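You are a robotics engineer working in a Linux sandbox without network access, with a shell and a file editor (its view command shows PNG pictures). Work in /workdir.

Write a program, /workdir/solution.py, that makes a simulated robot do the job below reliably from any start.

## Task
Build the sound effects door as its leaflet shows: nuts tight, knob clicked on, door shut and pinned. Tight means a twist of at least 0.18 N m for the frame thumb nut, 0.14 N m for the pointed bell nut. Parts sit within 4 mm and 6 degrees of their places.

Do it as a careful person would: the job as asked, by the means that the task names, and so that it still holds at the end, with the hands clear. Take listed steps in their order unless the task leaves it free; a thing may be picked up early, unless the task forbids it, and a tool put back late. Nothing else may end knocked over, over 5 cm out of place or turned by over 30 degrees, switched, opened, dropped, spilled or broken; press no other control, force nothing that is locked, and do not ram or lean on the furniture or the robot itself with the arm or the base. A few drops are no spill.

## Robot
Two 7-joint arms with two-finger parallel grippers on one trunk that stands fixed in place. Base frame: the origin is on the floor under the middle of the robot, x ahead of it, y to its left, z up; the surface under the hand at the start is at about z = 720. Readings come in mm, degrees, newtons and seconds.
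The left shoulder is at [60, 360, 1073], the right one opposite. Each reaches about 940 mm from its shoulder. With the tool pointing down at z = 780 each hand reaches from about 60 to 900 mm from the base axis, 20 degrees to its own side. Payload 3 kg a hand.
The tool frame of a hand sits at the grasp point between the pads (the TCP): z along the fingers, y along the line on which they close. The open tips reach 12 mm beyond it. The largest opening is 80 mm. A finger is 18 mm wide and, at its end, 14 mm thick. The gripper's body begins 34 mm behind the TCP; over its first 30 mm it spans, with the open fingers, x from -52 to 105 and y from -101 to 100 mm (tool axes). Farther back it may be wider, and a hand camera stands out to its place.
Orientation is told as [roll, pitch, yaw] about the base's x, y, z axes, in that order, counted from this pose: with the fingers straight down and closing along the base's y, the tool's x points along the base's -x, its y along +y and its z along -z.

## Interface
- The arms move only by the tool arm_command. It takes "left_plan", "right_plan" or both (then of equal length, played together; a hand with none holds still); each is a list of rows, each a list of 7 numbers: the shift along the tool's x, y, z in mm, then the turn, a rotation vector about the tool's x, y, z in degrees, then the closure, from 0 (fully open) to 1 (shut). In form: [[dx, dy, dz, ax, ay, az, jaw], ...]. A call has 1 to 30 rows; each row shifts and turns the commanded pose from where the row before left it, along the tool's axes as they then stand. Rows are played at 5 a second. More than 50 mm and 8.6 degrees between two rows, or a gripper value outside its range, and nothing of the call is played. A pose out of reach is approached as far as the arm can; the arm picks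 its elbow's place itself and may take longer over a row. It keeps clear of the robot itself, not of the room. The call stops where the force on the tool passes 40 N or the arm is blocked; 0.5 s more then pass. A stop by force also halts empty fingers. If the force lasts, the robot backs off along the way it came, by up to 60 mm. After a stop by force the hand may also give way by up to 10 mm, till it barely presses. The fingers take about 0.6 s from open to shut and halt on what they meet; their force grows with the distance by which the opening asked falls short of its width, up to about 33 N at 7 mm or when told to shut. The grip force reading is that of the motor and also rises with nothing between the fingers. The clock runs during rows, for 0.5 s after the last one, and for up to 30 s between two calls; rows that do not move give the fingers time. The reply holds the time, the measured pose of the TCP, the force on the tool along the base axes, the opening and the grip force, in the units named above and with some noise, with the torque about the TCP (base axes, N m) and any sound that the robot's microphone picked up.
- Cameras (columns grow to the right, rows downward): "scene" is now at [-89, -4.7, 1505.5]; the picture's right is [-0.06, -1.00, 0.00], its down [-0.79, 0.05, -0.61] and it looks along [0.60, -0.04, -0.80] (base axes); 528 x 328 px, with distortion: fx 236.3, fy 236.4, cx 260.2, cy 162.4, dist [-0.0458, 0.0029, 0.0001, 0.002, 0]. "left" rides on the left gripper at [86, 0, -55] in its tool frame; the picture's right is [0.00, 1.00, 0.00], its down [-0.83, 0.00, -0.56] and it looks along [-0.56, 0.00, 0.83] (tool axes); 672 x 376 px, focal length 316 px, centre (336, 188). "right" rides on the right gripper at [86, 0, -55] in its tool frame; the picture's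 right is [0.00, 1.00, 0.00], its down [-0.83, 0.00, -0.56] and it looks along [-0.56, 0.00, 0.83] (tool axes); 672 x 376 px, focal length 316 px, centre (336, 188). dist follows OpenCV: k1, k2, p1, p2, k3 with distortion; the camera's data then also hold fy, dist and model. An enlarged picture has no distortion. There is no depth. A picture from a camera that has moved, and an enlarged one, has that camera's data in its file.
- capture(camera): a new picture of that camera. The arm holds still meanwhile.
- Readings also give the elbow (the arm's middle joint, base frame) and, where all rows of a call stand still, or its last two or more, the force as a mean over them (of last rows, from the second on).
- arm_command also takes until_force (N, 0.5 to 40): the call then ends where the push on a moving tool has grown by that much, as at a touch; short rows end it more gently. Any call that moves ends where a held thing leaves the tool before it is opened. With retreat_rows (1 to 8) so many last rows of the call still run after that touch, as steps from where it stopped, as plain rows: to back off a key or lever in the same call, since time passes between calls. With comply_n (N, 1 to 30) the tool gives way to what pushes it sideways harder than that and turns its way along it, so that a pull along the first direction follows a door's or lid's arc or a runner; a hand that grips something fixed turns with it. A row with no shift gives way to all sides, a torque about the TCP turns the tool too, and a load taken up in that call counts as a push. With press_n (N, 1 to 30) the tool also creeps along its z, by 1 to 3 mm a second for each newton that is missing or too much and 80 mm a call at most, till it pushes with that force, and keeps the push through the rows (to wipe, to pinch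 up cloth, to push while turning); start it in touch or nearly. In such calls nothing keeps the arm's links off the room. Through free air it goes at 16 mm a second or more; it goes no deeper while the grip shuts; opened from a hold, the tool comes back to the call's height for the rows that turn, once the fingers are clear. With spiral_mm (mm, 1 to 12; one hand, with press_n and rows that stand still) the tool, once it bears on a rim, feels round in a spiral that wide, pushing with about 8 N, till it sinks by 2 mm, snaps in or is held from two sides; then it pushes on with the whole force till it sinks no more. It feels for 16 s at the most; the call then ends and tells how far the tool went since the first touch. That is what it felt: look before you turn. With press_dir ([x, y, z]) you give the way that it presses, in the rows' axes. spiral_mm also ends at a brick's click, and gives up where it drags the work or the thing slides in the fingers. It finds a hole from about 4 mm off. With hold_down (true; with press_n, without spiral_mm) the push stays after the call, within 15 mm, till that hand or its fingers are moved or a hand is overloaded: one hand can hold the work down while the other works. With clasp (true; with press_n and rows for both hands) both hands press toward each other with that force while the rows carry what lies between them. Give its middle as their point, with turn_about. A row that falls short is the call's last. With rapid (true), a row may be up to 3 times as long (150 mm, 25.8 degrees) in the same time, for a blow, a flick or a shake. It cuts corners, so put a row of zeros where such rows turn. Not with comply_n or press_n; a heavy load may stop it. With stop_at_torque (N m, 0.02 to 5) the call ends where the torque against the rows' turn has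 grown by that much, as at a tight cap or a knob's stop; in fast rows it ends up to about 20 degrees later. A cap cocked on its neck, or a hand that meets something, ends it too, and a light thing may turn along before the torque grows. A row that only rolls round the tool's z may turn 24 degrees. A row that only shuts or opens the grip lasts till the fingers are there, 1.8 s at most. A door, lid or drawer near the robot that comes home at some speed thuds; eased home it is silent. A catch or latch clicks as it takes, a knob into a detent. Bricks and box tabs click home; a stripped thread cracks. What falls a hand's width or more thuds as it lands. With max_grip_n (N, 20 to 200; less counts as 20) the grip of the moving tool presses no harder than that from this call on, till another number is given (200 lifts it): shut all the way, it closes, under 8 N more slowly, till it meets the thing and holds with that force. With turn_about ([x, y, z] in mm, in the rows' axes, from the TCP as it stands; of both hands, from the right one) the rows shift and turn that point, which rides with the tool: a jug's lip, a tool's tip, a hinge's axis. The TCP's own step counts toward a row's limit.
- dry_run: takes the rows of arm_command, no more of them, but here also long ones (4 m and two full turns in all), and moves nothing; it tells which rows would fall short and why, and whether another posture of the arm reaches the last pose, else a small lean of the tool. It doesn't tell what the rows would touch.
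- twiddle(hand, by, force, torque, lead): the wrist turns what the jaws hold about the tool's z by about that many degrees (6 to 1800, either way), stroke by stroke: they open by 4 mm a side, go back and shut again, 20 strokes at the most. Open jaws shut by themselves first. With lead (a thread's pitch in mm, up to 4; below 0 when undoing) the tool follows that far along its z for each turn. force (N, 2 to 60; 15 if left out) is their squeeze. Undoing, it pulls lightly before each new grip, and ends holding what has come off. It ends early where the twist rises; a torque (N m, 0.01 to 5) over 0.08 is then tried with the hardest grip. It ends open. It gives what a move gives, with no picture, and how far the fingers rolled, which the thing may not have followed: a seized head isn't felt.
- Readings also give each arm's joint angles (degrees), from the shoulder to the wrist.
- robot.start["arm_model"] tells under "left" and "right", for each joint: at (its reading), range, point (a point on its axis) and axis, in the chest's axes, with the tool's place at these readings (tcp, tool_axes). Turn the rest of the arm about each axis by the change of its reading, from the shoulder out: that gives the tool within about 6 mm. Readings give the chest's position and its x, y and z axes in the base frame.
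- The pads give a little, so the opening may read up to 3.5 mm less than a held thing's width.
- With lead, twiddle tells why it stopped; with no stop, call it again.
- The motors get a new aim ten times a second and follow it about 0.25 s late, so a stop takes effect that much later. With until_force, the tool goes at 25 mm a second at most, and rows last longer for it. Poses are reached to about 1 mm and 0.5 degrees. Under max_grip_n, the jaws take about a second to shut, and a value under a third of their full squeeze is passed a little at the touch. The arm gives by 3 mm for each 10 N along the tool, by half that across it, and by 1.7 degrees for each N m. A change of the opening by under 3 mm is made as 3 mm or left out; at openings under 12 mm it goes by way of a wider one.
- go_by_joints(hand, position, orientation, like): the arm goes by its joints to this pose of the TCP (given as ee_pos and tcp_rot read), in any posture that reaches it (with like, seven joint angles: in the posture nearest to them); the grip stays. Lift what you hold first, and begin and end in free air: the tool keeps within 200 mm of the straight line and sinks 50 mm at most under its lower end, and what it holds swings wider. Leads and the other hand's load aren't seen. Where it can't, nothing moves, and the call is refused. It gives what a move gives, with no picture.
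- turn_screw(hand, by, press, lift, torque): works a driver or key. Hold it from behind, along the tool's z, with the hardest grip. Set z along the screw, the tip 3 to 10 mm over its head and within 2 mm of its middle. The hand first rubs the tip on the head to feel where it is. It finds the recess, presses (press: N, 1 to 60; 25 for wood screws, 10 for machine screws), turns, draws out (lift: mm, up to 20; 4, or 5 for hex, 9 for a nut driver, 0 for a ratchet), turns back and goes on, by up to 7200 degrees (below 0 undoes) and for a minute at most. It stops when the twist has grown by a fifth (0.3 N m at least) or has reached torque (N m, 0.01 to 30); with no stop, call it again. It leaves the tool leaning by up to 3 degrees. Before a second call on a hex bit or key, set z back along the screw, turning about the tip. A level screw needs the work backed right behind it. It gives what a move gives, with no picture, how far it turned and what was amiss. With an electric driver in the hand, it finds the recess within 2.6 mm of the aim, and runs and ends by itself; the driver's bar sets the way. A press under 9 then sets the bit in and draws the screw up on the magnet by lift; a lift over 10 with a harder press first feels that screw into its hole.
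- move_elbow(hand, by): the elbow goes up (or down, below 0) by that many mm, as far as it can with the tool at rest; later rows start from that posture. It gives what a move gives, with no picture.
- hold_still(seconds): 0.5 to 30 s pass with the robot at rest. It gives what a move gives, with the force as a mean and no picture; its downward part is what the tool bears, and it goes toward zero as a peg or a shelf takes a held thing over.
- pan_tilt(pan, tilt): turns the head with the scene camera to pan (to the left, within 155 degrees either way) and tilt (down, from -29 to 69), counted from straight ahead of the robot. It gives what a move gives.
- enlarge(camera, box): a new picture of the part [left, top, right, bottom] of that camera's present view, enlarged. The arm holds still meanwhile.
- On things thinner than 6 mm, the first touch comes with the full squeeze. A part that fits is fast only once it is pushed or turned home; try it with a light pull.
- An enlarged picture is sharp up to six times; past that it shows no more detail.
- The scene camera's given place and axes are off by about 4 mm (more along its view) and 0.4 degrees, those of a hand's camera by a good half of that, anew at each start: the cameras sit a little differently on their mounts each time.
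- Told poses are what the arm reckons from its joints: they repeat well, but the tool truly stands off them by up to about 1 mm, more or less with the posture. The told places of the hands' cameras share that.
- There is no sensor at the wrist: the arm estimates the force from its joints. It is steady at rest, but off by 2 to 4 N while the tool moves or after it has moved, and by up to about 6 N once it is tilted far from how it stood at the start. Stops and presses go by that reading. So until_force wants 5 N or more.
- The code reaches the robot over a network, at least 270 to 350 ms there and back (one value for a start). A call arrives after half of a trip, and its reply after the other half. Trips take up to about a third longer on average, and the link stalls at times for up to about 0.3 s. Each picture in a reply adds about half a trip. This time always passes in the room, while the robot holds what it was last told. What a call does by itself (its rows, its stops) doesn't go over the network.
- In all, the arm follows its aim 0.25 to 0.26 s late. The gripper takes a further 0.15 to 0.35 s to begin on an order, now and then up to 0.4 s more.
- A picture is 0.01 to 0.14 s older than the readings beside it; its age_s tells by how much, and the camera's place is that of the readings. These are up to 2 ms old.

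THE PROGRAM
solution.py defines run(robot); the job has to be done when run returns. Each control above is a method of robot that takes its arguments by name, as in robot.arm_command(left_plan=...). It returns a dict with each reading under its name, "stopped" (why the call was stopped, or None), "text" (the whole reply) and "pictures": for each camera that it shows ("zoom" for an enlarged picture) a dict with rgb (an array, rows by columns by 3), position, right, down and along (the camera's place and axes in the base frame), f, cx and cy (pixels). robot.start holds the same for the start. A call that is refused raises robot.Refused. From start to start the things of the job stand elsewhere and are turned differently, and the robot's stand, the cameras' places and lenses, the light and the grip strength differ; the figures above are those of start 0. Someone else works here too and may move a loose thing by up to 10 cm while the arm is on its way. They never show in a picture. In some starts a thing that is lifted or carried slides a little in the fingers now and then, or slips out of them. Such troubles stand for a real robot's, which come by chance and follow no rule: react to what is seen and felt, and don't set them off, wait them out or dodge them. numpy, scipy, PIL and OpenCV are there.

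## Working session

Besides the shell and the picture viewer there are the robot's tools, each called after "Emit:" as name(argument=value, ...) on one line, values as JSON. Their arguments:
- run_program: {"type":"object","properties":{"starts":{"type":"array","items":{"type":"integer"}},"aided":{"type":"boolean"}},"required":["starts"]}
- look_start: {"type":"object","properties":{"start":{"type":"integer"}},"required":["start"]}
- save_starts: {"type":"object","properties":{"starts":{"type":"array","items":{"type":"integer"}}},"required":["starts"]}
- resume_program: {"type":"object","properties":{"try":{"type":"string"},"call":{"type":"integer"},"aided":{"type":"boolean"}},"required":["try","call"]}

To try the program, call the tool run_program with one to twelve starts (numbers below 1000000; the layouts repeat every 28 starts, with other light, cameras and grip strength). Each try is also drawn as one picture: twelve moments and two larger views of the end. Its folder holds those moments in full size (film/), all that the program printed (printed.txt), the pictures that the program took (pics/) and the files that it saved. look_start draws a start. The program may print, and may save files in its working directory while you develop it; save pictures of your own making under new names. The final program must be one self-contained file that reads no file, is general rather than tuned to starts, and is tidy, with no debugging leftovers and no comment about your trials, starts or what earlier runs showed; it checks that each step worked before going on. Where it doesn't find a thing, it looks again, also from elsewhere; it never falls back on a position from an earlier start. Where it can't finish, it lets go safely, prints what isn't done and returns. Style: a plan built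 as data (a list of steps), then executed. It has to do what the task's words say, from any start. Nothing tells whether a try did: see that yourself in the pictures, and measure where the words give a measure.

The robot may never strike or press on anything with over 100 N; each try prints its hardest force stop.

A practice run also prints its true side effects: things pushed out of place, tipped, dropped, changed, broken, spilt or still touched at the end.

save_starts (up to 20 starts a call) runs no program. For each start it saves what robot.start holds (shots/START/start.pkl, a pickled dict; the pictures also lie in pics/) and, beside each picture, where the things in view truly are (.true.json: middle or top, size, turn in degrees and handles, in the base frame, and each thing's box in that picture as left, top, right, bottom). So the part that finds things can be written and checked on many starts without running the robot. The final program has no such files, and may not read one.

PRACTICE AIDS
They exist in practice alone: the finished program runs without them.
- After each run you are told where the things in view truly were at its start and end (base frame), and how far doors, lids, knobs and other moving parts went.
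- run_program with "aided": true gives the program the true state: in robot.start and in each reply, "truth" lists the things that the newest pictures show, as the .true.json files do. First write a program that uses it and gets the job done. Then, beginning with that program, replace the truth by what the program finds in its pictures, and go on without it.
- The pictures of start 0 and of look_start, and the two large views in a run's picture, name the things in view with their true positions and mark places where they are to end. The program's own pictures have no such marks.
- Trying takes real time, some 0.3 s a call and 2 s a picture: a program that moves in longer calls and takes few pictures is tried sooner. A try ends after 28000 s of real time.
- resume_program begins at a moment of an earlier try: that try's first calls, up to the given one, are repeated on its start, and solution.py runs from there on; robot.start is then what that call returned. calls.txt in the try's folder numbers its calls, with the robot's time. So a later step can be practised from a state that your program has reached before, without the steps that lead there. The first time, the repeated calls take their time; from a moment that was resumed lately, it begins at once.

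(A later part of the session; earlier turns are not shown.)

```bash
cd /workdir; cat src/50_kin* src/55_grips* src/60_arm*
```

```text
# ---------------------------------------------------------------- the arms' build

LINKS = [turn(X, tilt) @ shift(out, 0, up) for out, up, tilt in (
    (0, 0, 0), (0, 0, -90), (0, 316, 90), (82.5, 0, 90), (-82.5, 384, -90), (0, 0, 90), (88, 0, 90))]
FLANGE_TO_TOOL = shift(0, 0, 207) @ turn(Z, 180)
EASY_POSTURE = np.array([0.0, 0, 0, -110, 0, 130, 0])
LENS = shift(85.63, 0, -54.55) @ turn(Y, -34.1) @ turn(Z, 90)
HAND_VIEW = np.array([1.0, 0.56])
PAD_MIDDLE = 3.5
MOST_STRAIN = 4.0
BERTH = 15.0


def slab(low, high, at=np.eye(4)):
    return Shape().box(low, high, at=at, edges=False).solids[0]


def rod(a, b, radius):
    a, b = np.array(a, float), np.array(b, float)
    return shift((a + b) / 2) @ align(Z, b - a), np.array([radius, radius, np.linalg.norm(b - a) / 2]), True


def arm_solids(mirror):
    """The solids of the right arm, or of its mirror image, each with the link that carries it."""
    return [
        (2, rod((0, 0, -316), (0, 0, 0), 65)),
        (3, rod((0, 0, -80), (0, 0, 80), 70)),
        (4, rod((0, 0, -384), (0, 0, -200), 60)),
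        (4, slab((-52, -69, -230), (52, 69, 52), shift(0, 59 * mirror, 0))),
        (5, rod((0, 0, -48 * mirror), (0, 0, 20 * mirror), 50)),
        (5, slab((0, -48, -42), (88, 50, 42))),
        (6, rod((0, 0, -85), (0, 0, 30), 46)),
    ]


PALM_SOLIDS = [
    slab((-21, -103, -100), (21, 103, -34)),
    slab((-32, -32, -102), (32, 32, -85)),
    slab((-53, -18, -82), (-28, 18, -44)),
    slab((-14, -16, -15), (14, 16, 15), shift(94, 0, -66) @ turn(Y, -34)),
    rod((30, 0, -92), (90, 0, -66), 8),
    slab((-32, -92, -152), (32, 92, -100)),
    rod((0, 0, -200), (0, 0, -108), 46),
]
FINGER_SOLIDS = [
    slab((-8.8, 0, -5.5), (8.8, 14.5, 12)),
    slab((-9.6, 8, -16), (9.6, 21, -5.5)),
    slab((-10.5, 13, -34), (10.5, 26, -16)),
]
FINGER_EDGES = [
    ((-8.75, 1.5, -5.65), (-8.75, 7, -5.65)), ((8.75, 1.5, -5.55), (8.75, 8, -5.55)),
    ((8.75, 9.8, -5), (8.75, 9.8, 9)), ((8.75, 14.7, -5), (8.75, 14.6, 9)), ((6.5, 2, 11.6), (6.5, 13, 11.6)),
    ((8.75, 16.05, -6), (10.5, 24.35, -21)), ((-8.75, 7.95, -6), (-10.5, 17.1, -21)),
]


def open_fingers():
    """The edges of the wide open fingers that the hand's own camera sees."""
    shape, facing = Shape(), unit(X - Z)
    for ends, side in itertools.product(FINGER_EDGES, (1, -1)):
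        shape.line(*(np.add(ends, 40 * Y) * (1, side, 1)), facing, facing)
    return shape


def hand_solids(tools, openings):
    """The solids of a hand, each with its poses for many tool poses."""
    spread = np.tile(np.eye(4), (len(tools), 1, 1))
    spread[:, 1, 3] = np.divide(openings, 2)
    fingers = [tools @ side @ spread for side in (np.eye(4), turn(Z, 180))]
    return carry(tools, PALM_SOLIDS) + [solid for finger in fingers for solid in carry(finger, FINGER_SOLIDS)]


def carry(poses, solids):
    return [(poses @ at, half, is_round) for at, half, is_round in solids]


def single(solids):
    """Solids that were given with many poses, in the first of these."""
    return [(poses[0], half, is_round) for poses, half, is_round in solids]


def every(solids):
    return [(pose, half, is_round) for poses, half, is_round in solids for pose in poses]


class Kinematics:
    """One arm's joints. Angles are counted alike for both arms, whose readings mirror each other."""

    def __init__(self, side, start):
        model = start["arm_model"][side]
        mirror = 1 if side == "right" else -1
        self.signs, self.zeros = np.array([mirror, 1, mirror, -1, mirror, -1, mirror]), 180.0 * np.eye(7)[5]
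        self.links = arm_solids(mirror)
        self.shoulder = np.add(start["chest position"], model["point"][0])
        self.low, self.high = np.sort(self.from_reading(np.array(model["range"]).T), axis=0)

    def from_reading(self, angles):
        return self.signs * np.asarray(angles) + self.zeros

    def to_reading(self, joints):
        return (joints - self.zeros) * self.signs

    def frames(self, joints):
        """The poses of the seven links and of the tool, for many postures at once."""
        angles = np.radians(joints)
        spins = np.zeros(angles.shape + (4, 4)) + np.eye(4)
        spins[..., 0, 0] = spins[..., 1, 1] = np.cos(angles)
        spins[..., 1, 0], spins[..., 0, 1] = np.sin(angles), -np.sin(angles)
        poses = [shift(self.shoulder)]
        for i, link in enumerate(LINKS):
            poses.append(poses[-1] @ link @ spins[..., i, :, :])
        return np.stack(poses[1:] + [poses[-1] @ FLANGE_TO_TOOL], axis=-3)

    def tool(self, joints):
        return self.frames(joints)[..., 7, :, :]

    def link_solids(self, joints):
        frames = self.frames(np.atleast_2d(joints))
        return [(frames[:, link] @ at, half, is_round) for link, (at, half, is_round) in self.links]

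    def solve(self, goals, joints, rounds=12, ease=0.0):
        """Postures near the given ones that reach the goals, and which of them do."""
        joints = np.array(joints, float)
        for done in range(rounds + 1):
            frames = self.frames(joints)
            tool, axes = frames[:, 7], frames[:, :7, :3, 2]
            spin = Rotation.from_matrix(goals[:, :3, :3] @ tool[:, :3, :3].transpose(0, 2, 1))
            miss = np.c_[(goals[:, :3, 3] - tool[:, :3, 3]) / 300, spin.as_rotvec()]
            if done == rounds:
                return joints, np.linalg.norm(miss, axis=1) < 0.003
            slopes = np.concatenate([np.cross(axes, tool[:, None, :3, 3] - frames[:, :7, :3, 3]) / 300, axes], axis=2)
            inverse = slopes @ np.linalg.inv(slopes.transpose(0, 2, 1) @ slopes + 5e-4 * np.eye(6))
            wish = np.radians(self.relief(joints)) * ease * (done < rounds - 6)
            step = wish + (inverse @ (miss - dot(slopes.transpose(0, 2, 1), wish[:, None]))[..., None])[..., 0]
            step *= np.minimum(1, 0.4 / np.maximum(np.abs(step).max(axis=1, keepdims=True), 1e-9))
            joints = np.clip(joints + np.degrees(step), self.low + 2, self.high - 2)

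    def relief(self, joints):
        """The change of each joint that would ease the posture."""
        pushed = np.maximum(self.low + 30 - joints, 0) - np.maximum(joints - self.high + 30, 0)
        return (EASY_POSTURE - joints) * np.array([0.2, 0.1, 0.6, 0, 0.25, 0, 0]) + pushed

    def strain(self, joints):
        """Near 0 for an easy posture; above 1 close to a joint's end or to full stretch."""
        room = np.minimum(joints - self.low, self.high - joints)
        room[..., 3] = np.minimum(room[..., 3], -joints[..., 3] - 27)
        cramped = (np.maximum(30 - room, 0) / 20) ** 3
        twisted = (joints - EASY_POSTURE) / np.array([200, 200, 100, 1e4, 220, 300, 500])
        return cramped.sum(axis=-1) + (twisted ** 2).sum(axis=-1)

    def postures(self, goals):
        """For each goal a few postures that reach it, with their strains (infinite for a miss)."""
        spins = (-150, -50, 50, 150)
        seeds = np.tile(EASY_POSTURE, (len(goals), len(spins), 1))
        seeds[..., 0] = azimuth((goals[:, :3, 3] - 200 * goals[:, :3, 2] - self.shoulder).T)[:, None]
        seeds[..., 6] = np.clip(spins, self.low[6] + 10, self.high[6] - 10)
        joints, reached = self.solve(np.repeat(goals, len(spins), axis=0), seeds.reshape(-1, 7), 36, 0.5)
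        strain = np.where(reached, self.strain(joints), np.inf)
        return joints.reshape(seeds.shape), strain.reshape(seeds.shape[:2])


def height_over_table(solids):
    """The height of the lowest point of solids, each given with many poses, for each of these poses."""
    heights = []
    for poses, half, is_round in solids:
        up = np.abs(poses[:, 2, :3])
        below = np.hypot(up[:, 0], up[:, 1]) * half[0] + up[:, 2] * half[2] if is_round else up @ half
        heights.append(poses[:, 2, 3] - below - TABLE_Z)
    return np.min(heights, axis=0)


class Room:
    """What an arm must keep clear of: the table and points on all things."""

    def __init__(self, points):
        self.points, self.tree = points, cKDTree(points)

    def clearance(self, solids, enough=30.0, table=True):
        """The least distance from solids, each given with many poses, for each of these poses."""
        least = np.minimum(height_over_table(solids) if table else np.inf, np.full(len(solids[0][0]), float(enough)))
        for poses, half, is_round in solids:
            span = np.linalg.norm(half[1:] if is_round else half)
            nearest = self.tree.query(poses[:, :3, 3], distance_upper_bound=span + enough)[0]
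            for i in np.flatnonzero((nearest - span < least) & (least > -5)):
                near = self.points[self.tree.query_ball_point(poses[i, :3, 3], span + max(least[i], 0) + 1e-3)]
                local = (near - poses[i, :3, 3]) @ poses[i, :3, :3]
                least[i] = distance_to(local, half, is_round).min(initial=least[i])
        return least



# ---------------------------------------------------------------- ways to hold a part

NUT_LEAN = 6


class Grip:
    """A pose of the tool in a part's frame, with the openings on the part and clear of it."""

    def __init__(self, tool, width, cost):
        self.tool, self.width, self.opening, self.cost = tool, width, width + 9, cost
        self.tilt = angle_between(tool[:3, 2], -Z)


def holds(point, closing, width, tilts, cost=0.0, untilted=-Z):
    """Pads round a point and closing along a line, with the tool tilted about that line (0 is from the top)."""
    found = []
    for tilt, side in itertools.product(tilts, (1, -1)):
        along, across = apply(turn(closing, tilt), untilted), side * closing
        pads = frame(np.array([np.cross(across, along), across, along]).T, point)
        found.append(Grip(pads @ shift(0, 0, -PAD_MIDDLE), width, cost))
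    return found


def tip_drop(tilt):
    """How far the fingertips' lowest corner lies under the middle of the pads."""
    return 8.5 * abs(np.cos(np.radians(tilt))) + 8.75 * abs(np.sin(np.radians(tilt)))


def upright_holds(width, tips, tilts=(0, 14, 25, 35, 45, 53)):
    """Holds on a round part that keep the fingertips so high over its foot; the last ones reach a little farther."""
    cases = [(0, tilt, tilt / 200) for tilt in tilts] + [(6.5, 45, 1.2)]
    return [grip for back, tilt, cost in cases for grip in holds((back, 0, tips + tip_drop(tilt)), Y, width, [tilt], cost)]


def nut_holds(width, tips):
    """A nut can still be turned by a tool that leans a little, if no upright one reaches it."""
    return upright_holds(width, tips) + holds((0, 0, tips + tip_drop(NUT_LEAN)), Y, width, [NUT_LEAN], 2.5)


def post_holds(x, y, width, middle):
    return (holds((x, y, 151), X, width, range(-120, 121, 15))
            + holds((x, y, middle), X, width, (70, 90, 110), 0.1)
            + holds((0, -1, -17), X, 20, (90, 105, 120, 135), 0.4))


def pin_holds():
    found = holds((0, 0, 42), Y, 13.5, (0, 10, 20), 0.1)
    for tilt in (40, 50, 65, 90, 115, 130):
        found += holds((tip_drop(90 - tilt) - 4.8, 0, 35), Y, 13.5, [tilt])
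    for tilt in (65, 90, 115):
        found += holds((tip_drop(90 - tilt) - 4.8, 0, 14), Y, 5.6, [tilt], 0.3)
    for tilt in (0, 20, -20, 40, -40):
        found += holds((tip_drop(tilt) - 4.8, 0, PIN_LENGTH / 2), Z, PIN_LENGTH, [tilt], 0.8, -X)
    return found


HOLDS = {
    "hinge post": post_holds(0, -1, 28, 75),
    "latch post": post_holds(-4.55, 1, 37, 45),
    "door": holds((0, 0, 146), Y, 12, (0, 15, 30, -15, -30)),
    "lintel": [grip for x in (36, -36, 52, -52, 87, -87) for tilt in (0, 20, -20)
               for grip in holds((x, 0, 3 + tip_drop(tilt)), Y, 28, [tilt], abs(x) / 300 + abs(tilt) / 200)],
    "thumb nut": nut_holds(25.5, 3.5),
    "bell nut": nut_holds(21.5, 3.0),
    "dome": upright_holds(50, 2.0),
    "knob": upright_holds(27, 9.0),
    "pin": pin_holds(),
}


def hands_of(grips, spin=np.eye(4), back=0.0):
    tools = spin @ np.array([grip.tool for grip in grips]) @ shift(0, 0, -back)
    return hand_solids(tools, [grip.opening for grip in grips])


@functools.cache
def grips_for(kind):
    """All grips on a kind of part in which only the pads touch it."""
    clear = Room(skin(SHAPES[kind].solids, 2.5)).clearance(hands_of(HOLDS[kind]), table=False)
    return [grip for grip, room in zip(HOLDS[kind], clear) if room > 2.5]


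@functools.cache
def partners(kind, first):
    """The grips in which a second hand can take a part from the first, with the part's spin between them."""
    room = Room(skin([solid for back in (0, 40) for solid in single(hands_of([first], back=back))], 6.0))
    found = {}
    for spin in (turn(Z, 90), np.eye(4)) if kind in ROUND else (np.eye(4),):
        clear = np.min([room.clearance(hands_of(grips_for(kind), spin, back), 8, False) for back in (0, 40)], axis=0)
        found |= {grip: spin for grip, free in zip(grips_for(kind), clear) if free > 4}
    return found


# ---------------------------------------------------------------- moving an arm

CHANCE = np.random.default_rng(0)


class Trouble(Exception):
    """A step did not go as it should."""


def told_angles(tool):
    """A tool's roll, pitch and yaw as the robot counts them."""
    yaw = azimuth(-tool[:, 0])
    rest = turn(Z, -yaw) @ tool @ TOOL_DOWN
    return [float(angle) for angle in (azimuth((rest[1, 1], -rest[1, 2])), azimuth((rest[0, 0], -rest[2, 0])), yaw)]


class Arm(Kinematics):
    """One arm with its gripper and its camera."""

    def __init__(self, cell, side):
        super().__init__(side, cell.robot.start)
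        self.cell, self.side = cell, side
        self.jaw, self.lens, self.vias = 0.0, LENS, []
        self.load, self.grip, self.in_hand = None, None, None
        parking = shift(330, 520 if side == "left" else -520, 1100) @ TOOL_DOWN
        postures, strains = self.postures(parking[None])
        self.parked = postures[0, np.argmin(strains[0])]

    def reading(self, name):
        return np.array(self.cell.readings[f"{self.side}_{name}"], float)

    @property
    def pose(self):
        angles = Rotation.from_euler("xyz", self.reading("tcp_rot"), degrees=True)
        return frame(angles.as_matrix(), self.reading("ee_pos")) @ TOOL_DOWN

    @property
    def joints(self):
        return self.from_reading(self.reading("joint angles"))

    @property
    def opening(self):
        return float(self.reading("grip_width"))

    @property
    def other(self):
        return next(arm for arm in self.cell.arms if arm is not self)

    def solids(self, joints, loaded=True):
        """The solids of the arm, its hand and its load, each with its poses for many postures."""
        tools = self.tool(np.atleast_2d(joints))
        load = carry(tools @ self.in_hand, self.load.shape.solids) if self.load and loaded else []
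        return hand_solids(tools, self.opening) + load + self.link_solids(joints)

    def berth(self, joints=None):
        """The arm's solids as the other arm must reckon with them: the robot keeps its links well apart."""
        joints = self.joints if joints is None else joints
        links = [(poses, half + BERTH, is_round) for poses, half, is_round in self.link_solids(joints)]
        return self.solids(joints) + links

    def play(self, poses, **options):
        """Leads the tool through the poses, one a row, and returns the last reply."""
        steps = [twist(inv(a) @ b) for a, b in zip([self.pose] + list(poses), poses)]
        rows = [[*map(float, step), self.jaw] for step in steps]
        for first in range(0, len(rows), 30):
            reply = self.cell.call("arm_command", **{f"{self.side}_plan": rows[first:first + 30]}, **options)
            if reply["stopped"]:
                break
        return reply

    def line(self, goal, stride=20.0, rest=0, **options):
        """Moves the tool straight to the goal, by about stride mm a row."""
        start = self.pose
        step = twist(inv(start) @ goal)
        rows = int(np.ceil(max(np.linalg.norm(step[:3]) / stride, np.linalg.norm(step[3:]) / 5, 1)))
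        poses = [start @ from_twist(step * (i + 1) / rows) for i in range(rows)]
        return self.play(poses + [goal] * rest, **options)

    def expect_free(self, reply):
        if reply["stopped"]:
            raise Trouble(f"the {self.side} arm was stopped: {reply['stopped']}")

    def glide(self, goal, stride=15.0, **options):
        """Moves straight through free air."""
        self.expect_free(self.line(goal, stride, **options))

    def set_opening(self, opening, **options):
        jaw = float(np.clip(1 - opening / 80, 0, 1))
        if jaw != self.jaw or abs(opening - self.opening) > 3:
            self.jaw = jaw
            self.play([self.pose] * 2, **options)

    def way_out(self, joints, room, margin):
        """The nearest posture with enough room that a straight move reaches without coming closer to anything."""
        tool, here = self.tool(joints), room.clearance(self.solids(joints), margin)[0]
        directions = [Z, -tool[:3, 2], *(unit(heading(side) + rise * Z) for rise in (2, 0.5) for side in range(0, 360, 45))]
        directions, postures = np.array(directions), np.tile(joints, (len(directions), 1))
        best, most = joints, here
        for length in range(12, 260, 12):
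            if most >= margin or not len(directions):
                break
            goals = np.array([shift(length * direction) @ tool for direction in directions])
            postures, reached = self.solve(goals, postures, 6)
            clear = np.where(reached, room.clearance(self.solids(postures), margin), -np.inf)
            if clear.max() > most:
                best, most = postures[clear.argmax()], clear.max()
            directions, postures = directions[clear > here - 1.5], postures[clear > here - 1.5]
        return best, most

    def passes(self, a, b, room, margin):
        way = np.linspace(a, b, int(np.abs(b - a).max() / 2) + 2)
        return all(room.clearance(self.solids(way[part]), margin).min() >= margin
                   for part in (slice(len(way) // 10, None, 5), slice(None)))

    def detour(self, start, end, room, margin):
        """The shortest clear chain of postures from start to end, by way of raised and drawn back ones."""
        between = start + np.clip(CHANCE.uniform(-0.6, 1.6, (90, 1)), 0, 1) * (end - start)
        tools = self.tool(between)
        tools[:, :3, 3] += CHANCE.uniform((-260, -140, -60), (40, 140, 280), (90, 3))
        vias, reached = self.solve(tools, between, 20, 0.2)
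        vias = np.vstack([vias[reached & (self.strain(vias) < MOST_STRAIN)], self.parked, *self.vias[-12:]])
        nodes = np.vstack([start, end, vias[room.clearance(self.solids(vias), 50) >= margin + 3]])
        places = np.c_[nodes, self.tool(nodes)[:, :3, 3] / 4]
        lengths, clear = np.linalg.norm(places[:, None] - places, axis=2) + 15, set()
        for _ in range(250):
            nexts = dijkstra(lengths, indices=1, return_predecessors=True)[1]
            path = [0]
            while path[-1] not in (1, -9999):
                path.append(nexts[path[-1]])
            if path[-1] != 1:
                break
            for leg in sorted(set(zip(path, path[1:])) - clear):
                if not self.passes(*nodes[list(leg)], room, margin):
                    lengths[leg] = lengths[leg[::-1]] = np.inf
                    break
                clear.add(leg)
            else:
                self.vias += list(nodes[path[1:-1]])
                return list(nodes[path])
        return None

    def route(self, source, goal, room, tightness=(0.85, 0.7, 0.55, 0.45)):
        """Postures that lead from one to another without touching anything, or None."""
        (start, first), (end, last) = (self.way_out(joints, room, 36) for joints in (source, goal))
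        for margin in np.multiply(tightness, min(first, last)):
            way = [start, end] if self.passes(start, end, room, margin) else self.detour(start, end, room, margin)
            if way:
                return np.array([source, *way, goal])
        return None

    def travel(self, goal):
        """Takes the arm to a posture through free air, easing in and out."""
        if max(gap(self.pose, self.tool(goal))) < 2 and np.abs(goal - self.joints).max() < 25:
            return
        room = self.cell.room(self.other.berth())
        way = self.route(self.joints, goal, room)
        if way is None:
            legs = [self.route(self.joints, self.parked, room), self.route(self.parked, goal, room)]
            if any(leg is None for leg in legs):
                raise Trouble(f"the {self.side} arm finds no clear way")
            way = np.vstack(legs)
        fine = np.vstack([np.linspace(a, b, 60) for a, b in zip(way, way[1:])])
        tools = self.tool(fine)
        steps = np.array([gap(a, b) for a, b in zip(tools, tools[1:])])
        cost = np.max([steps[:, 0] / 28, steps[:, 1] / 5.5, np.abs(np.diff(fine, axis=0)).max(axis=1) / 7], axis=0)
        along = np.r_[0, np.cumsum(cost)]
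        share = np.linspace(0, 1, int(along[-1] * 1.05) + 3)[1:]
        marks = along[-1] * (share - 0.4 * np.sin(2 * np.pi * share) / (2 * np.pi))
        postures = np.array([np.interp(marks, along, joint) for joint in fine.T]).T
        self.expect_free(self.play(list(self.tool(postures))))
        if np.abs(goal - self.joints).max() > 25:
            self.take_posture(goal)

    def take_posture(self, goal):
        pose = self.tool(goal)
        self.expect_free(self.cell.call("go_by_joints", hand=self.side, position=pose[:3, 3].tolist(),
                                        orientation=told_angles(pose), like=self.to_reading(goal).tolist()))

    def park(self):
        if gap(self.pose, self.tool(self.parked))[0] > 20:
            self.travel(self.parked)

    def capture(self):
        data = self.cell.call("capture", camera=self.side)["pictures"][self.side]
        self.cell.readings[f"{self.side}_tcp_rot"] = told_angles(told_pose(data) @ inv(LENS))
        eye = (self.pose @ self.lens)[:3, 3]
        blockers = [solid for solid in self.cell.robot_solids() if distance_to(apply(inv(solid[0]), eye), *solid[1:]) > 20]
        return Picture(data, self.side, self.pose, self.lens, blockers)

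    def rate(self, room, paths, openings):
        """Postures for short straight paths of tool poses, and their costs (infinite if one won't do)."""
        count, length = paths.shape[:2]
        postures, costs = np.zeros((count, length, 7)), np.full(count, np.inf)
        hands = hand_solids(paths.reshape(-1, 4, 4), np.repeat(np.broadcast_to(openings, count), length))
        left = np.flatnonzero(height_over_table(hands).reshape(count, length).min(axis=1) > 1.2)
        if len(left):
            joints, strains = self.postures(paths[left, 0])
            postures[left, 0], costs[left] = joints[range(len(left)), strains.argmin(axis=1)], strains.min(axis=1)
        for k in range(1, length):
            left = np.flatnonzero(costs < MOST_STRAIN)
            if len(left):
                postures[left, k], reached = self.solve(paths[left, k], postures[left, k - 1], 18, 0.2)
                costs[left] = np.where(reached, np.maximum(costs[left], self.strain(postures[left, k])), np.inf)
        costs[costs >= MOST_STRAIN] = np.inf
        for k in range(length):
            left = np.flatnonzero(np.isfinite(costs))
            if len(left):
                hand = room.clearance([(poses[left * length + k], *rest) for poses, *rest in hands], 25, False)
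                links = room.clearance(self.link_solids(postures[left, k]), 60)
                costs[left] += np.where(hand > 1.5, (np.maximum(12 - hand, 0) / 12) ** 3 + (25 - hand) / 200, np.inf)
                costs[left] += np.where(links > 20, ((60 - links) / 40) ** 2 / 2, np.inf)
        return postures, costs
```

```bash
cd /workdir; cat src/70_cell* src/75_choice*
```

```text
# ---------------------------------------------------------------- the robot and its table

PADS = shift(0, 0, PAD_MIDDLE)
SLIDE_IN_HAND = (0.7, 0.3, 0.7, 0.7, 1.5, 0.7)
LOOSE_ON_TABLE = (6, 6, 0.7, 0.1, 0.1, 5)
STANCE_ERROR = (1.2, 1.2, 1.2, 0.12, 0.12, 0.12)
NEARLY_SHUT = 2


class Cell:
    """The robot, the things on its table and what is known of where they are."""

    def __init__(self, robot):
        self.robot, self.readings = robot, dict(robot.start)
        self.arms = [Arm(self, side) for side in ("left", "right")]
        self.table, self.scene_lens, self.pan = None, np.eye(4), robot.start["head pan, tilt"][0]
        self.done, self.ajar = [], NEARLY_SHUT
        self.things = {kind: Thing(kind, kind) for kind in SHAPES if kind != "thumb nut"}
        self.things.update({name: Thing(name, "thumb nut") for name in ("first nut", "second nut")})

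    def __getitem__(self, name):
        return self.things[name]

    def call(self, control, **arguments):
        try:
            reply = getattr(self.robot, control)(**arguments)
        except self.robot.Refused as refusal:
            raise Trouble(f"{control} was refused: {refusal}") from None
        self.readings.update(reply)
        reply["stopped"] = reply.get("stopped") or next((key for key in reply if "out of reach" in key), None)
        for arm in self.arms:
            if arm.load:
                self.move(arm.load, arm.pose @ arm.in_hand)
        return reply

    def nudge(self, moves, rows=1):
        """Shifts the aims of both hands at once."""
        plans = {f"{arm.side}_plan": [[*(move @ arm.pose[:3, :3] / rows).tolist(), 0, 0, 0, arm.jaw]] * rows
                 for arm, move in moves.items()}
        return self.call("arm_command", **plans)

    def known(self):
        return [thing for thing in self.things.values() if thing.pose is not None]

    def built(self):
        return [self["plinth"]] + [thing for thing in self.things.values() if thing.fitted_by]

    def move(self, thing, pose):
        """Takes a thing to be at a pose, with all that is fitted to it."""
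        for other in self.built()[1:]:
            if other.fitted_by.host == thing.name:
                self.move(other, pose @ inv(thing.pose) @ other.pose)
        thing.pose = pose

    def loose(self):
        return [thing for thing in self.known() if not thing.fitted_by and not self.holder(thing)]

    def holder(self, thing):
        return next((arm for arm in self.arms if arm.load is thing), None)

    def room(self, solids=(), without=()):
        """The things that no hand holds, and further solids that are given with many poses."""
        points = [thing.points() for thing in self.known() if not self.holder(thing) and thing not in without]
        points += [self.table.clutter] if self.table else []
        return Room(np.vstack(points + [skin(every(solids), 16.0), [[0, 0, 0]]]))

    def robot_solids(self):
        return [solid for arm in self.arms for solid in single(arm.solids(arm.joints, loaded=False))]

    def enlarge(self, picture, point, across):
        """An enlarged picture that is about so many mm high round a point, if the point is in view."""
        local = apply(inv(picture.eye), point)
        if local[2] < 20 or not picture.shows(picture.pixels(local)):
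            return []
        half = picture.size / 2 / np.clip(picture.size[1] * local[2] / (picture.f * across), 1.5, 6)
        middle = np.clip(picture.pixels(local) + 0.5, half, picture.size - half)
        reply = self.call("enlarge", camera=picture.camera, box=np.r_[middle - half, middle + half].tolist())
        return [Picture(reply["pictures"]["zoom"], picture.camera, picture.stance, picture.lens, picture.blockers)]

    def park(self):
        for arm in sorted(self.arms, key=lambda arm: -abs(arm.pose[1, 3])):
            arm.park()

    def overview(self, aside=0):
        """One sharp picture of all the table within reach, pieced together from enlargements of the scene."""
        self.park()
        self.call("pan_tilt", pan=self.pan + aside, tilt=48)
        scene, tiles = self.robot.start["pictures"]["scene"], []
        half = np.array(scene["rgb"].shape[1::-1]) / 2 * scene["f"] / OVERVIEW_FOCUS
        for sight in map(np.array, itertools.product((0, -0.49, 0.49), (-0.12, 0.17, -0.41))):
            middle = sight * (1 + scene["dist"][0] * (sight @ sight)) * scene["f"] + (scene["cx"], scene["cy"])
            reply = self.call("enlarge", camera="scene", box=np.r_[middle - half, middle + half].tolist())
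            tiles.append(reply["pictures"]["zoom"])
        return Picture(stitched(tiles), "scene", told_pose(tiles[0]), self.scene_lens, self.robot_solids())

    def chain(self, thing, chains, camera, doubt=1.0):
        """The links of a thing's pose, with the freedoms that it has where it is."""
        if thing not in chains:
            arm, step = self.holder(thing), thing.fitted_by
            if arm:
                slide = np.add(np.multiply(SLIDE_IN_HAND, (doubt, 1, doubt, 1, doubt, 1)), 0 if camera == arm.side else STANCE_ERROR)
                chains[thing] = [arm.pose, Unknown(PADS, slide), inv(PADS) @ arm.in_hand]
            elif step:
                pivot = Unknown(inv(self[step.host].pose) @ thing.pose @ shift(step.pivot), step.play)
                chains[thing] = self.chain(self[step.host], chains, camera) + [pivot, inv(shift(step.pivot))]
            else:
                chains[thing] = [Unknown(thing.spot(), LOOSE_ON_TABLE), thing.rest]
        return chains[thing]

    def attempt(self, pictures, things, reaches):
        """One fit of things to pictures: the things' chains and the shares of their edges that were found."""
        camera, chains, errors = pictures[0].camera, {}, {id(pictures[0].stance): np.eye(4)}
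        views = [(picture, [picture.stance, errors.setdefault(id(picture.stance), Unknown(np.eye(4), STANCE_ERROR)),
                            picture.lens], picture.blockers, []) for picture in pictures]
        items = [(thing.shape, self.chain(thing, chains, camera, reaches[0] / 1.5)) for thing in things]
        others = [solid for thing in self.known() if thing not in things for solid in thing.solids()]
        return chains, np.array(fit(views, items, others, reaches))

    def measure(self, pictures, things, needed=None):
        """Fits things to pictures, in the terms of the first picture's stance.

        Returns the things that agree too little with the pictures; if there are any, nothing changes.
        """
        chains, shares = self.attempt(pictures, things, (1.5, 1.2, 0.8, 0.8))
        for reaches, enough in (((5, 2.5, 1.2, 0.8), 0.97), ((12, 8, 5, 2.5, 1.2, 0.8), 0.6)):
            if shares.min() < enough:
                other_chains, other_shares = self.attempt(pictures, things, reaches)
                if other_shares.sum() > shares.sum() + 0.02:
                    chains, shares = other_chains, other_shares
        unseen = [thing for thing, share in zip(things, shares) if share < 0.5 and thing in (needed or things)]
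        if not unseen:
            moved = list(things) + (self.built() if self["plinth"] in chains else [])
            for thing, chain in [(thing, self.chain(thing, chains, pictures[0].camera)) for thing in moved]:
                thing.pose = chain_pose(chain)
                if self.holder(thing):
                    self.holder(thing).in_hand = chain_pose(chain[1:])
        return unseen


# ---------------------------------------------------------------- choosing hands, grips and viewpoints

STAND_OFF, LIFT, HOVER = 75.0, 55.0, 9.0
HAND_OVER_COST, FAIR_VIEW, GOOD_ENOUGH = 1.0, 2.4, 3.0


@dataclass(eq=False)
class Stand:
    """An arm with a grip at a part, whose axes are counted anew by a symmetry."""
    arm: Arm
    grip: Grip
    symmetry: np.ndarray = None
    postures: np.ndarray = None
    cost: float = 0.0
    backing: np.ndarray = None      # the other arm's postures if it has to take the push


@dataclass
class Way:
    """The stands in which a part is held in turn, and the meetings at which it changes hands."""
    stands: list
    meetings: list
    cost: float


def stands(cell, part, grips, path, backings=None):
    """For each arm and grip the best stand on a path of tool poses, a function of the tool's pose in the part."""
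    helpers = {arm: backings(arm.other) if backings else [(None, 0)] for arm in cell.arms}
    found = []
    for offset in (0, 10, 20) if part.kind in ROUND else (0,):
        cases = list(itertools.product(grips, part.symmetries @ turn(Z, offset)))
        paths = np.array([path(symmetry @ grip.tool) for grip, symmetry in cases])
        for arm, backing, extra in [(arm, *helper) for arm in cell.arms for helper in helpers[arm]]:
            helper = arm.other.berth(backing) if backings else arm.other.solids(arm.other.parked, loaded=False)
            postures, costs = arm.rate(cell.room(helper, without=[part]), paths, [grip.opening for grip, _ in cases])
            found += [Stand(arm, *cases[i], postures[i], costs[i] + cases[i][0].cost / 2 + extra, backing)
                      for i in np.flatnonzero(np.isfinite(costs))]
        if cheapest(found) < 1:
            break
    return list({(stand.arm, stand.grip): stand for stand in sorted(found, key=lambda stand: -stand.cost)}.values())


def cheapest(found):
    return min((stand.cost for stand in found), default=np.inf)


def picks(cell, part, pose):
    return stands(cell, part, grips_for(part.kind),
                  lambda tool: [pose @ tool @ shift(0, 0, -STAND_OFF), pose @ tool, shift(0, 0, LIFT) @ pose @ tool])


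def placings(cell, step):
    part, seat = cell[step.part], step.seat(cell)
    lead_in, home = seat @ shift(0, 0, step.depth + HOVER) @ shift(step.lead_in), seat @ shift(0, 0, step.drop)
    grips = [grip for grip in grips_for(part.kind) if grip.tilt < step.tilt + 1 and abs(grip.tool[2, 1]) < 0.5]
    backings = functools.partial(fingertip_backings, cell, seat @ shift(0, 0, -step.backed)) if step.backed else None
    return stands(cell, part, grips, lambda tool: [lead_in @ tool, home @ tool, home @ tool @ shift(0, 0, -STAND_OFF)],
                  backings)


def fingertip_backings(cell, point, arm):
    """A few pairs of postures, standing off and close, in which shut fingertips take a push along a pose's -z."""
    tips, push = skin(single(hand_solids(np.eye(4)[None], 0))[len(PALM_SOLIDS):], 3.0), -point[:3, 2]
    paths, costs = [], []
    for aside, down, roll in itertools.product(range(-60, 61, 12), range(0, 61, 12), range(0, 360, 20)):
        along = -apply(turn(Z, aside), push) * np.cos(np.radians(down)) - Z * np.sin(np.radians(down))
        turned = align(Z, along) @ turn(Z, roll)
        depths = apply(turned, tips) @ push
        nearest = apply(turned, tips[depths < depths.min() + 0.5].mean(axis=0))
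        if angle_between(along, -push) < 62 and abs(turned[2, 1]) < 0.6:
            paths.append([shift(point[:3, 3] + away * push - nearest) @ turned for away in (40, 10)])
            costs.append(angle_between(along, -push) / 150)
    postures, rated = arm.rate(cell.room(), np.array(paths), 0)
    return [(postures[i], rated[i] + costs[i]) for i in np.argsort(rated + costs)[:7:3] if np.isfinite(rated[i])]


def swings(cell, ajar):
    """The stands in which a hand can take the door by its top and swing it shut from this angle."""
    door, arc = cell["door"], [door_seat(cell, angle) for angle in np.linspace(ajar, NEARLY_SHUT, 4)]
    if cell.room(without=cell.built()).clearance(carry(np.array(arc), door.shape.solids), 5).min() < 5:
        return []
    with supposing(cell):
        cell["knob"].pose = None
        return stands(cell, door, grips_for("door"), lambda tool: [arc[0] @ tool @ shift(0, 0, -STAND_OFF)]
                      + [pose @ tool for pose in arc] + [arc[-1] @ tool @ shift(0, 0, -STAND_OFF)])


def meeting(cell, part, giver, taker):
    """Postures in which one stand can hand a part to another, or None."""
    spin = partners(part.kind, giver.grip)[taker.grip]
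    tools = {giver.arm: giver.grip.tool, taker.arm: spin @ taker.grip.tool}
    middle = np.mean([tool[:3, 3] for tool in tools.values()], axis=0)
    turns = Rotation.random(1500, random_state=0).as_matrix()
    inward = {arm: unit([0.4, -np.sign(arm.shoulder[1]), -0.8]) for arm in tools}
    awkward = sum(angle_between(turns @ tool[:3, 2], inward[arm]) ** 2 for arm, tool in tools.items())
    turned = np.array([frame(rotation) @ shift(-middle) for rotation in turns[np.argsort(awkward)[:40]]])
    room = cell.room(without=[part])
    for z, x, y in itertools.product((890, 970, 1070), (430, 520), (0, 130, -130)):
        poses = shift(x, y, z) @ turned
        poses = poses[room.clearance(carry(poses, part.shape.solids), 40) >= 40]
        if not len(poses):
            continue
        rated = [arm.rate(room, np.stack([poses @ tool @ shift(0, 0, -STAND_OFF), poses @ tool], axis=1), 60)
                 for arm, tool in tools.items()]
        costs = rated[0][1] + rated[1][1]
        for i in np.argsort(costs)[:4]:
            if costs[i] < 1.5 and arms_apart(giver.arm, rated[0][0][i], rated[1][0][i]):
                return rated[0][0][i], rated[1][0][i], spin
    return None


def arms_apart(arm, postures, others):
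    """Whether each arm's links keep well clear of the whole other arm."""
    return all(Room(skin(every(a.solids(own, loaded=False)), 25.0)).clearance(a.other.link_solids(theirs), 40).min() >= 40
               for a, own, theirs in ((arm, postures, others), (arm.other, others, postures)))


def best_way(cell, part, starts, ends):
    """The cheapest way from one of the starts to one of the ends, with up to two changes of hands."""
    ways = [Way([start, end], [], start.cost + end.cost) for start in starts for end in ends
            if start.arm is end.arm and start.grip is end.grip]
    best = min(ways, key=lambda way: way.cost, default=Way([], [], np.inf))
    chains = []
    for start, end in itertools.product(starts, ends):
        cost = start.cost + end.cost + HAND_OVER_COST
        if cost < best.cost and start.arm is not end.arm and end.grip in partners(part.kind, start.grip):
            chains.append(Way([start, end], [], cost))
        if cost + HAND_OVER_COST < best.cost and start.arm is end.arm:
            between = [grip for grip in partners(part.kind, start.grip) if grip in partners(part.kind, end.grip)]
            chains += [Way([start, Stand(start.arm.other, grip), end], [], cost + HAND_OVER_COST + grip.cost)
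                       for grip in between if end.grip in partners(part.kind, grip)]
    for way in sorted(chains, key=lambda way: way.cost)[:5]:
        way.meetings = [meeting(cell, part, *pair) for pair in zip(way.stands, way.stands[1:])]
        if all(way.meetings):
            return way
    return best


def first_stands(cell, part):
    arm = cell.holder(part)
    return [Stand(arm, arm.grip)] if arm else picks(cell, part, part.pose)


def way_to_fit(cell, step):
    part = cell[step.part]
    return best_way(cell, part, first_stands(cell, part), placings(cell, step))


@contextlib.contextmanager
def supposing(cell):
    """Whatever is supposed of the things meanwhile is forgotten afterwards."""
    kept = [(thing, thing.pose, thing.rest, thing.fitted_by) for thing in cell.things.values()]
    try:
        yield
    finally:
        for thing, *state in kept:
            thing.pose, thing.rest, thing.fitted_by = state


@contextlib.contextmanager
def foreseeing(cell, step):
    """The table as it will be when this step's turn has come."""
    with supposing(cell):
        for earlier in PLAN[len(cell.done):PLAN.index(step)]:
            cell.move(cell[earlier.part], earlier.seat(cell))
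            cell[earlier.part].fitted_by = earlier
        yield


def choose_ajar(cell):
    """Sets how far the door is to stand open while two hands squeeze the knob on."""
    costs = {}
    for cell.ajar in (NEARLY_SHUT, 30, 55, 80, 105):
        costs[cell.ajar] = 0
        for step in [step for step in PLAN if step.part in ("door", "knob")][:2 if cell.ajar == NEARLY_SHUT else 3]:
            with foreseeing(cell, step):
                found = placings(cell, step) if step.drive else swings(cell, cell.ajar)
            costs[cell.ajar] += cheapest(found)
        if costs[cell.ajar] < GOOD_ENOUGH:
            break
    cell.ajar = min(costs, key=costs.get)


def free_spots(cell, part):
    """Poses in which a part could rest on the bare table, the roomiest and handiest first."""
    if part.kind == "door":
        return [cell["door rest"].pose @ LAID_OUT["door"]]
    yaws = [0] if part.kind in ROUND and abs(part.rest[2, 2]) > 0.9 else range(0, 360, 30)
    spots = np.array([on_table(x, y, yaw) for x in range(340, 760, 25) for y in range(-500, 501, 25) for yaw in yaws])
    outline = apply(part.rest, part.skin[::max(1, len(part.skin) // 40)]) * (1, 1, 0)
    points = np.einsum("nij,kj->nki", spots[:, :3, :3], outline) + spots[:, None, :3, 3]
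    others = np.vstack([thing.points()[::3] for thing in cell.known() if thing is not part] + [cell.table.clutter])
    room = cKDTree(others[:, :2]).query(points[..., :2], distance_upper_bound=70)[0].min(axis=1)
    to_plinth = np.linalg.norm(spots[:, :2, 3] - cell["plinth"].pose[:2, 3], axis=1)
    costs = (np.maximum(70 - room, 0) / 30 + np.maximum(230 - to_plinth, 0) / 60
             + np.hypot(spots[:, 0, 3] - 480, spots[:, 1, 3] / 2) / 150)
    costs += np.random.default_rng(0).uniform(0, 0.6, len(costs))
    usable = np.flatnonzero((room > 22) & (cell.table.margin(points).min(axis=1) > 40))
    return spots[usable[np.argsort(costs[usable])]] @ part.rest


def way_to_better_spot(cell, step, cost_as_it_lies=np.inf):
    """A way to a spot from which the part can be fitted better when its turn has come, and that spot."""
    part = cell[step.part]
    starts = first_stands(cell, part)
    with foreseeing(cell, step):
        ends = placings(cell, step)
    best, least = (None, None), 2 * cost_as_it_lies
    for pose in free_spots(cell, part)[:24]:
        if least <= cheapest(starts) + 2 * cheapest(ends) + 1.5:
            break
        with foreseeing(cell, step):
            later = best_way(cell, part, picks(cell, part, pose), ends).cost
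        if 2 * later < least:
            way = best_way(cell, part, starts, picks(cell, part, pose))
            if way.cost + 2 * later < least:
                best, least = (way, pose), way.cost + 2 * later
    return best


def aim(target, side, elevation, distance):
    """The pose of a camera that looks at a target from a side."""
    along = -heading(side) * np.cos(np.radians(elevation)) - Z * np.sin(np.radians(elevation))
    right = heading(side + 90)
    return frame(np.array([right, np.cross(along, right), along]).T, target - distance * along)


def viewpoint(cell, arm, eyes, costs, keep_off):
    """The best posture that the arm can get to for one of the camera poses, turned any way about its view; its cost."""
    order = np.argsort(costs)
    order = order[np.isfinite(np.take(costs, order))]
    room, rolls = cell.room(keep_off), [turn(Z, roll) @ inv(LENS) for roll in range(0, 360, 45)]
    best, least, blocked = None, np.inf, 0
    for first in range(0, len(order), 12):
        if costs[order[first]] + 0.4 > least or blocked > 6:
            break
        batch = np.repeat(order[first:first + 12], len(rolls))
        tools = np.array([eyes[i] @ rolls[k % len(rolls)] for k, i in enumerate(batch)])
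        roomy = np.flatnonzero(room.clearance(hand_solids(tools, 80), 35) >= 35)
        if len(roomy):
            postures, rated = arm.rate(room, tools[roomy, None], 80)
            rated += np.take(costs, batch[roomy]) + np.abs(postures[:, 0] - arm.joints).max(axis=1) / 400
            for i in np.argsort(rated)[:3]:
                if rated[i] < least:
                    if arm.route(arm.parked, postures[i, 0], room, [0.8]) is None:
                        blocked += 1
                    else:
                        best, least = postures[i, 0], rated[i]
    return best, least


def watch_posts(cell, step, stand):
    """Postures in which the other hand sees a hovering part meet its place, so that two sides are seen in all; their cost."""
    worker, part, groups = stand.arm, cell[step.part], []
    with supposing(cell):
        hovering = part.pose = step.seat(cell) @ shift(0, 0, step.depth + HOVER) @ stand.symmetry
        for mark in apply(hovering, step.marks):
            for points in (part.points(), np.vstack([thing.points() for thing in cell.built()])):
                distances = np.linalg.norm(points - mark, axis=1)
                groups.append(CHANCE.choice(points[distances < distances.min() + 25], 80))
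        solids = [solid for thing in cell.known() for solid in thing.solids()]
    tool, points = hovering @ stand.grip.tool, np.vstack(groups)
    solids += single(hand_solids(tool[None], stand.grip.width) + worker.link_solids(stand.postures[1]))
    keep_off = worker.berth(stand.postures) + carry(worker.tool(stand.postures[:2]) @ inv(stand.grip.tool), part.shape.solids)
    middle = points.mean(axis=0)

    def shown(eye):
        local = apply(inv(eye), points)
        seen = np.all(np.abs(local[:, :2]) < HAND_VIEW * local[:, 2:], axis=1) & ~hidden(points, eye[:3, 3], solids, -0.8)
        return seen.reshape(len(groups), -1).mean(axis=1).min()

    eyes = [aim(middle, side, elevation, distance) for side in CHANCE.uniform(0, 20) + np.arange(0, 360, 20)
            for elevation in (12, 25, 40, 55) for distance in (230, 320)]
    costs = np.array([4 * max(0.45 - share, 0) if share > 0.08 else np.inf for share in map(shown, eyes)])
    costs += [np.linalg.norm(eye[:3, 3] - middle) / 300 for eye in eyes]
    sights, postures, total = [tool @ LENS] if shown(tool @ LENS) > 0.15 else [], [], []
    while len(sights) < 2:
        alike = [sum(2 * (unit(middle - sight[:3, 3]) @ eye[:3, 2]) ** 4 for sight in sights) for eye in eyes]
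        posture, cost = viewpoint(cell, worker.other, eyes, costs + alike, keep_off)
        if posture is None:
            return [], np.inf
        postures.append(posture)
        total.append(cost)
        sights.append(worker.other.tool(posture) @ LENS)
    return postures, max(total)


def watched_way(cell, step):
    """The best way to fit a part for which the other hand can watch, and that hand's postures."""
    part = cell[step.part]
    starts, ends, best, least = first_stands(cell, part), placings(cell, step), (None, None), np.inf
    for _ in range(5):
        way = best_way(cell, part, starts, ends)
        if way.cost + FAIR_VIEW >= least:
            break
        end = way.stands[-1]
        posts, cost = watch_posts(cell, step, end)
        if way.cost + cost < least:
            best, least = (way, posts), way.cost + cost
        ends.remove(end)
        for other in ends:
            other.cost += np.clip(cost - FAIR_VIEW, 0, 2) / 2 * (other.arm is end.arm)
    return best
```

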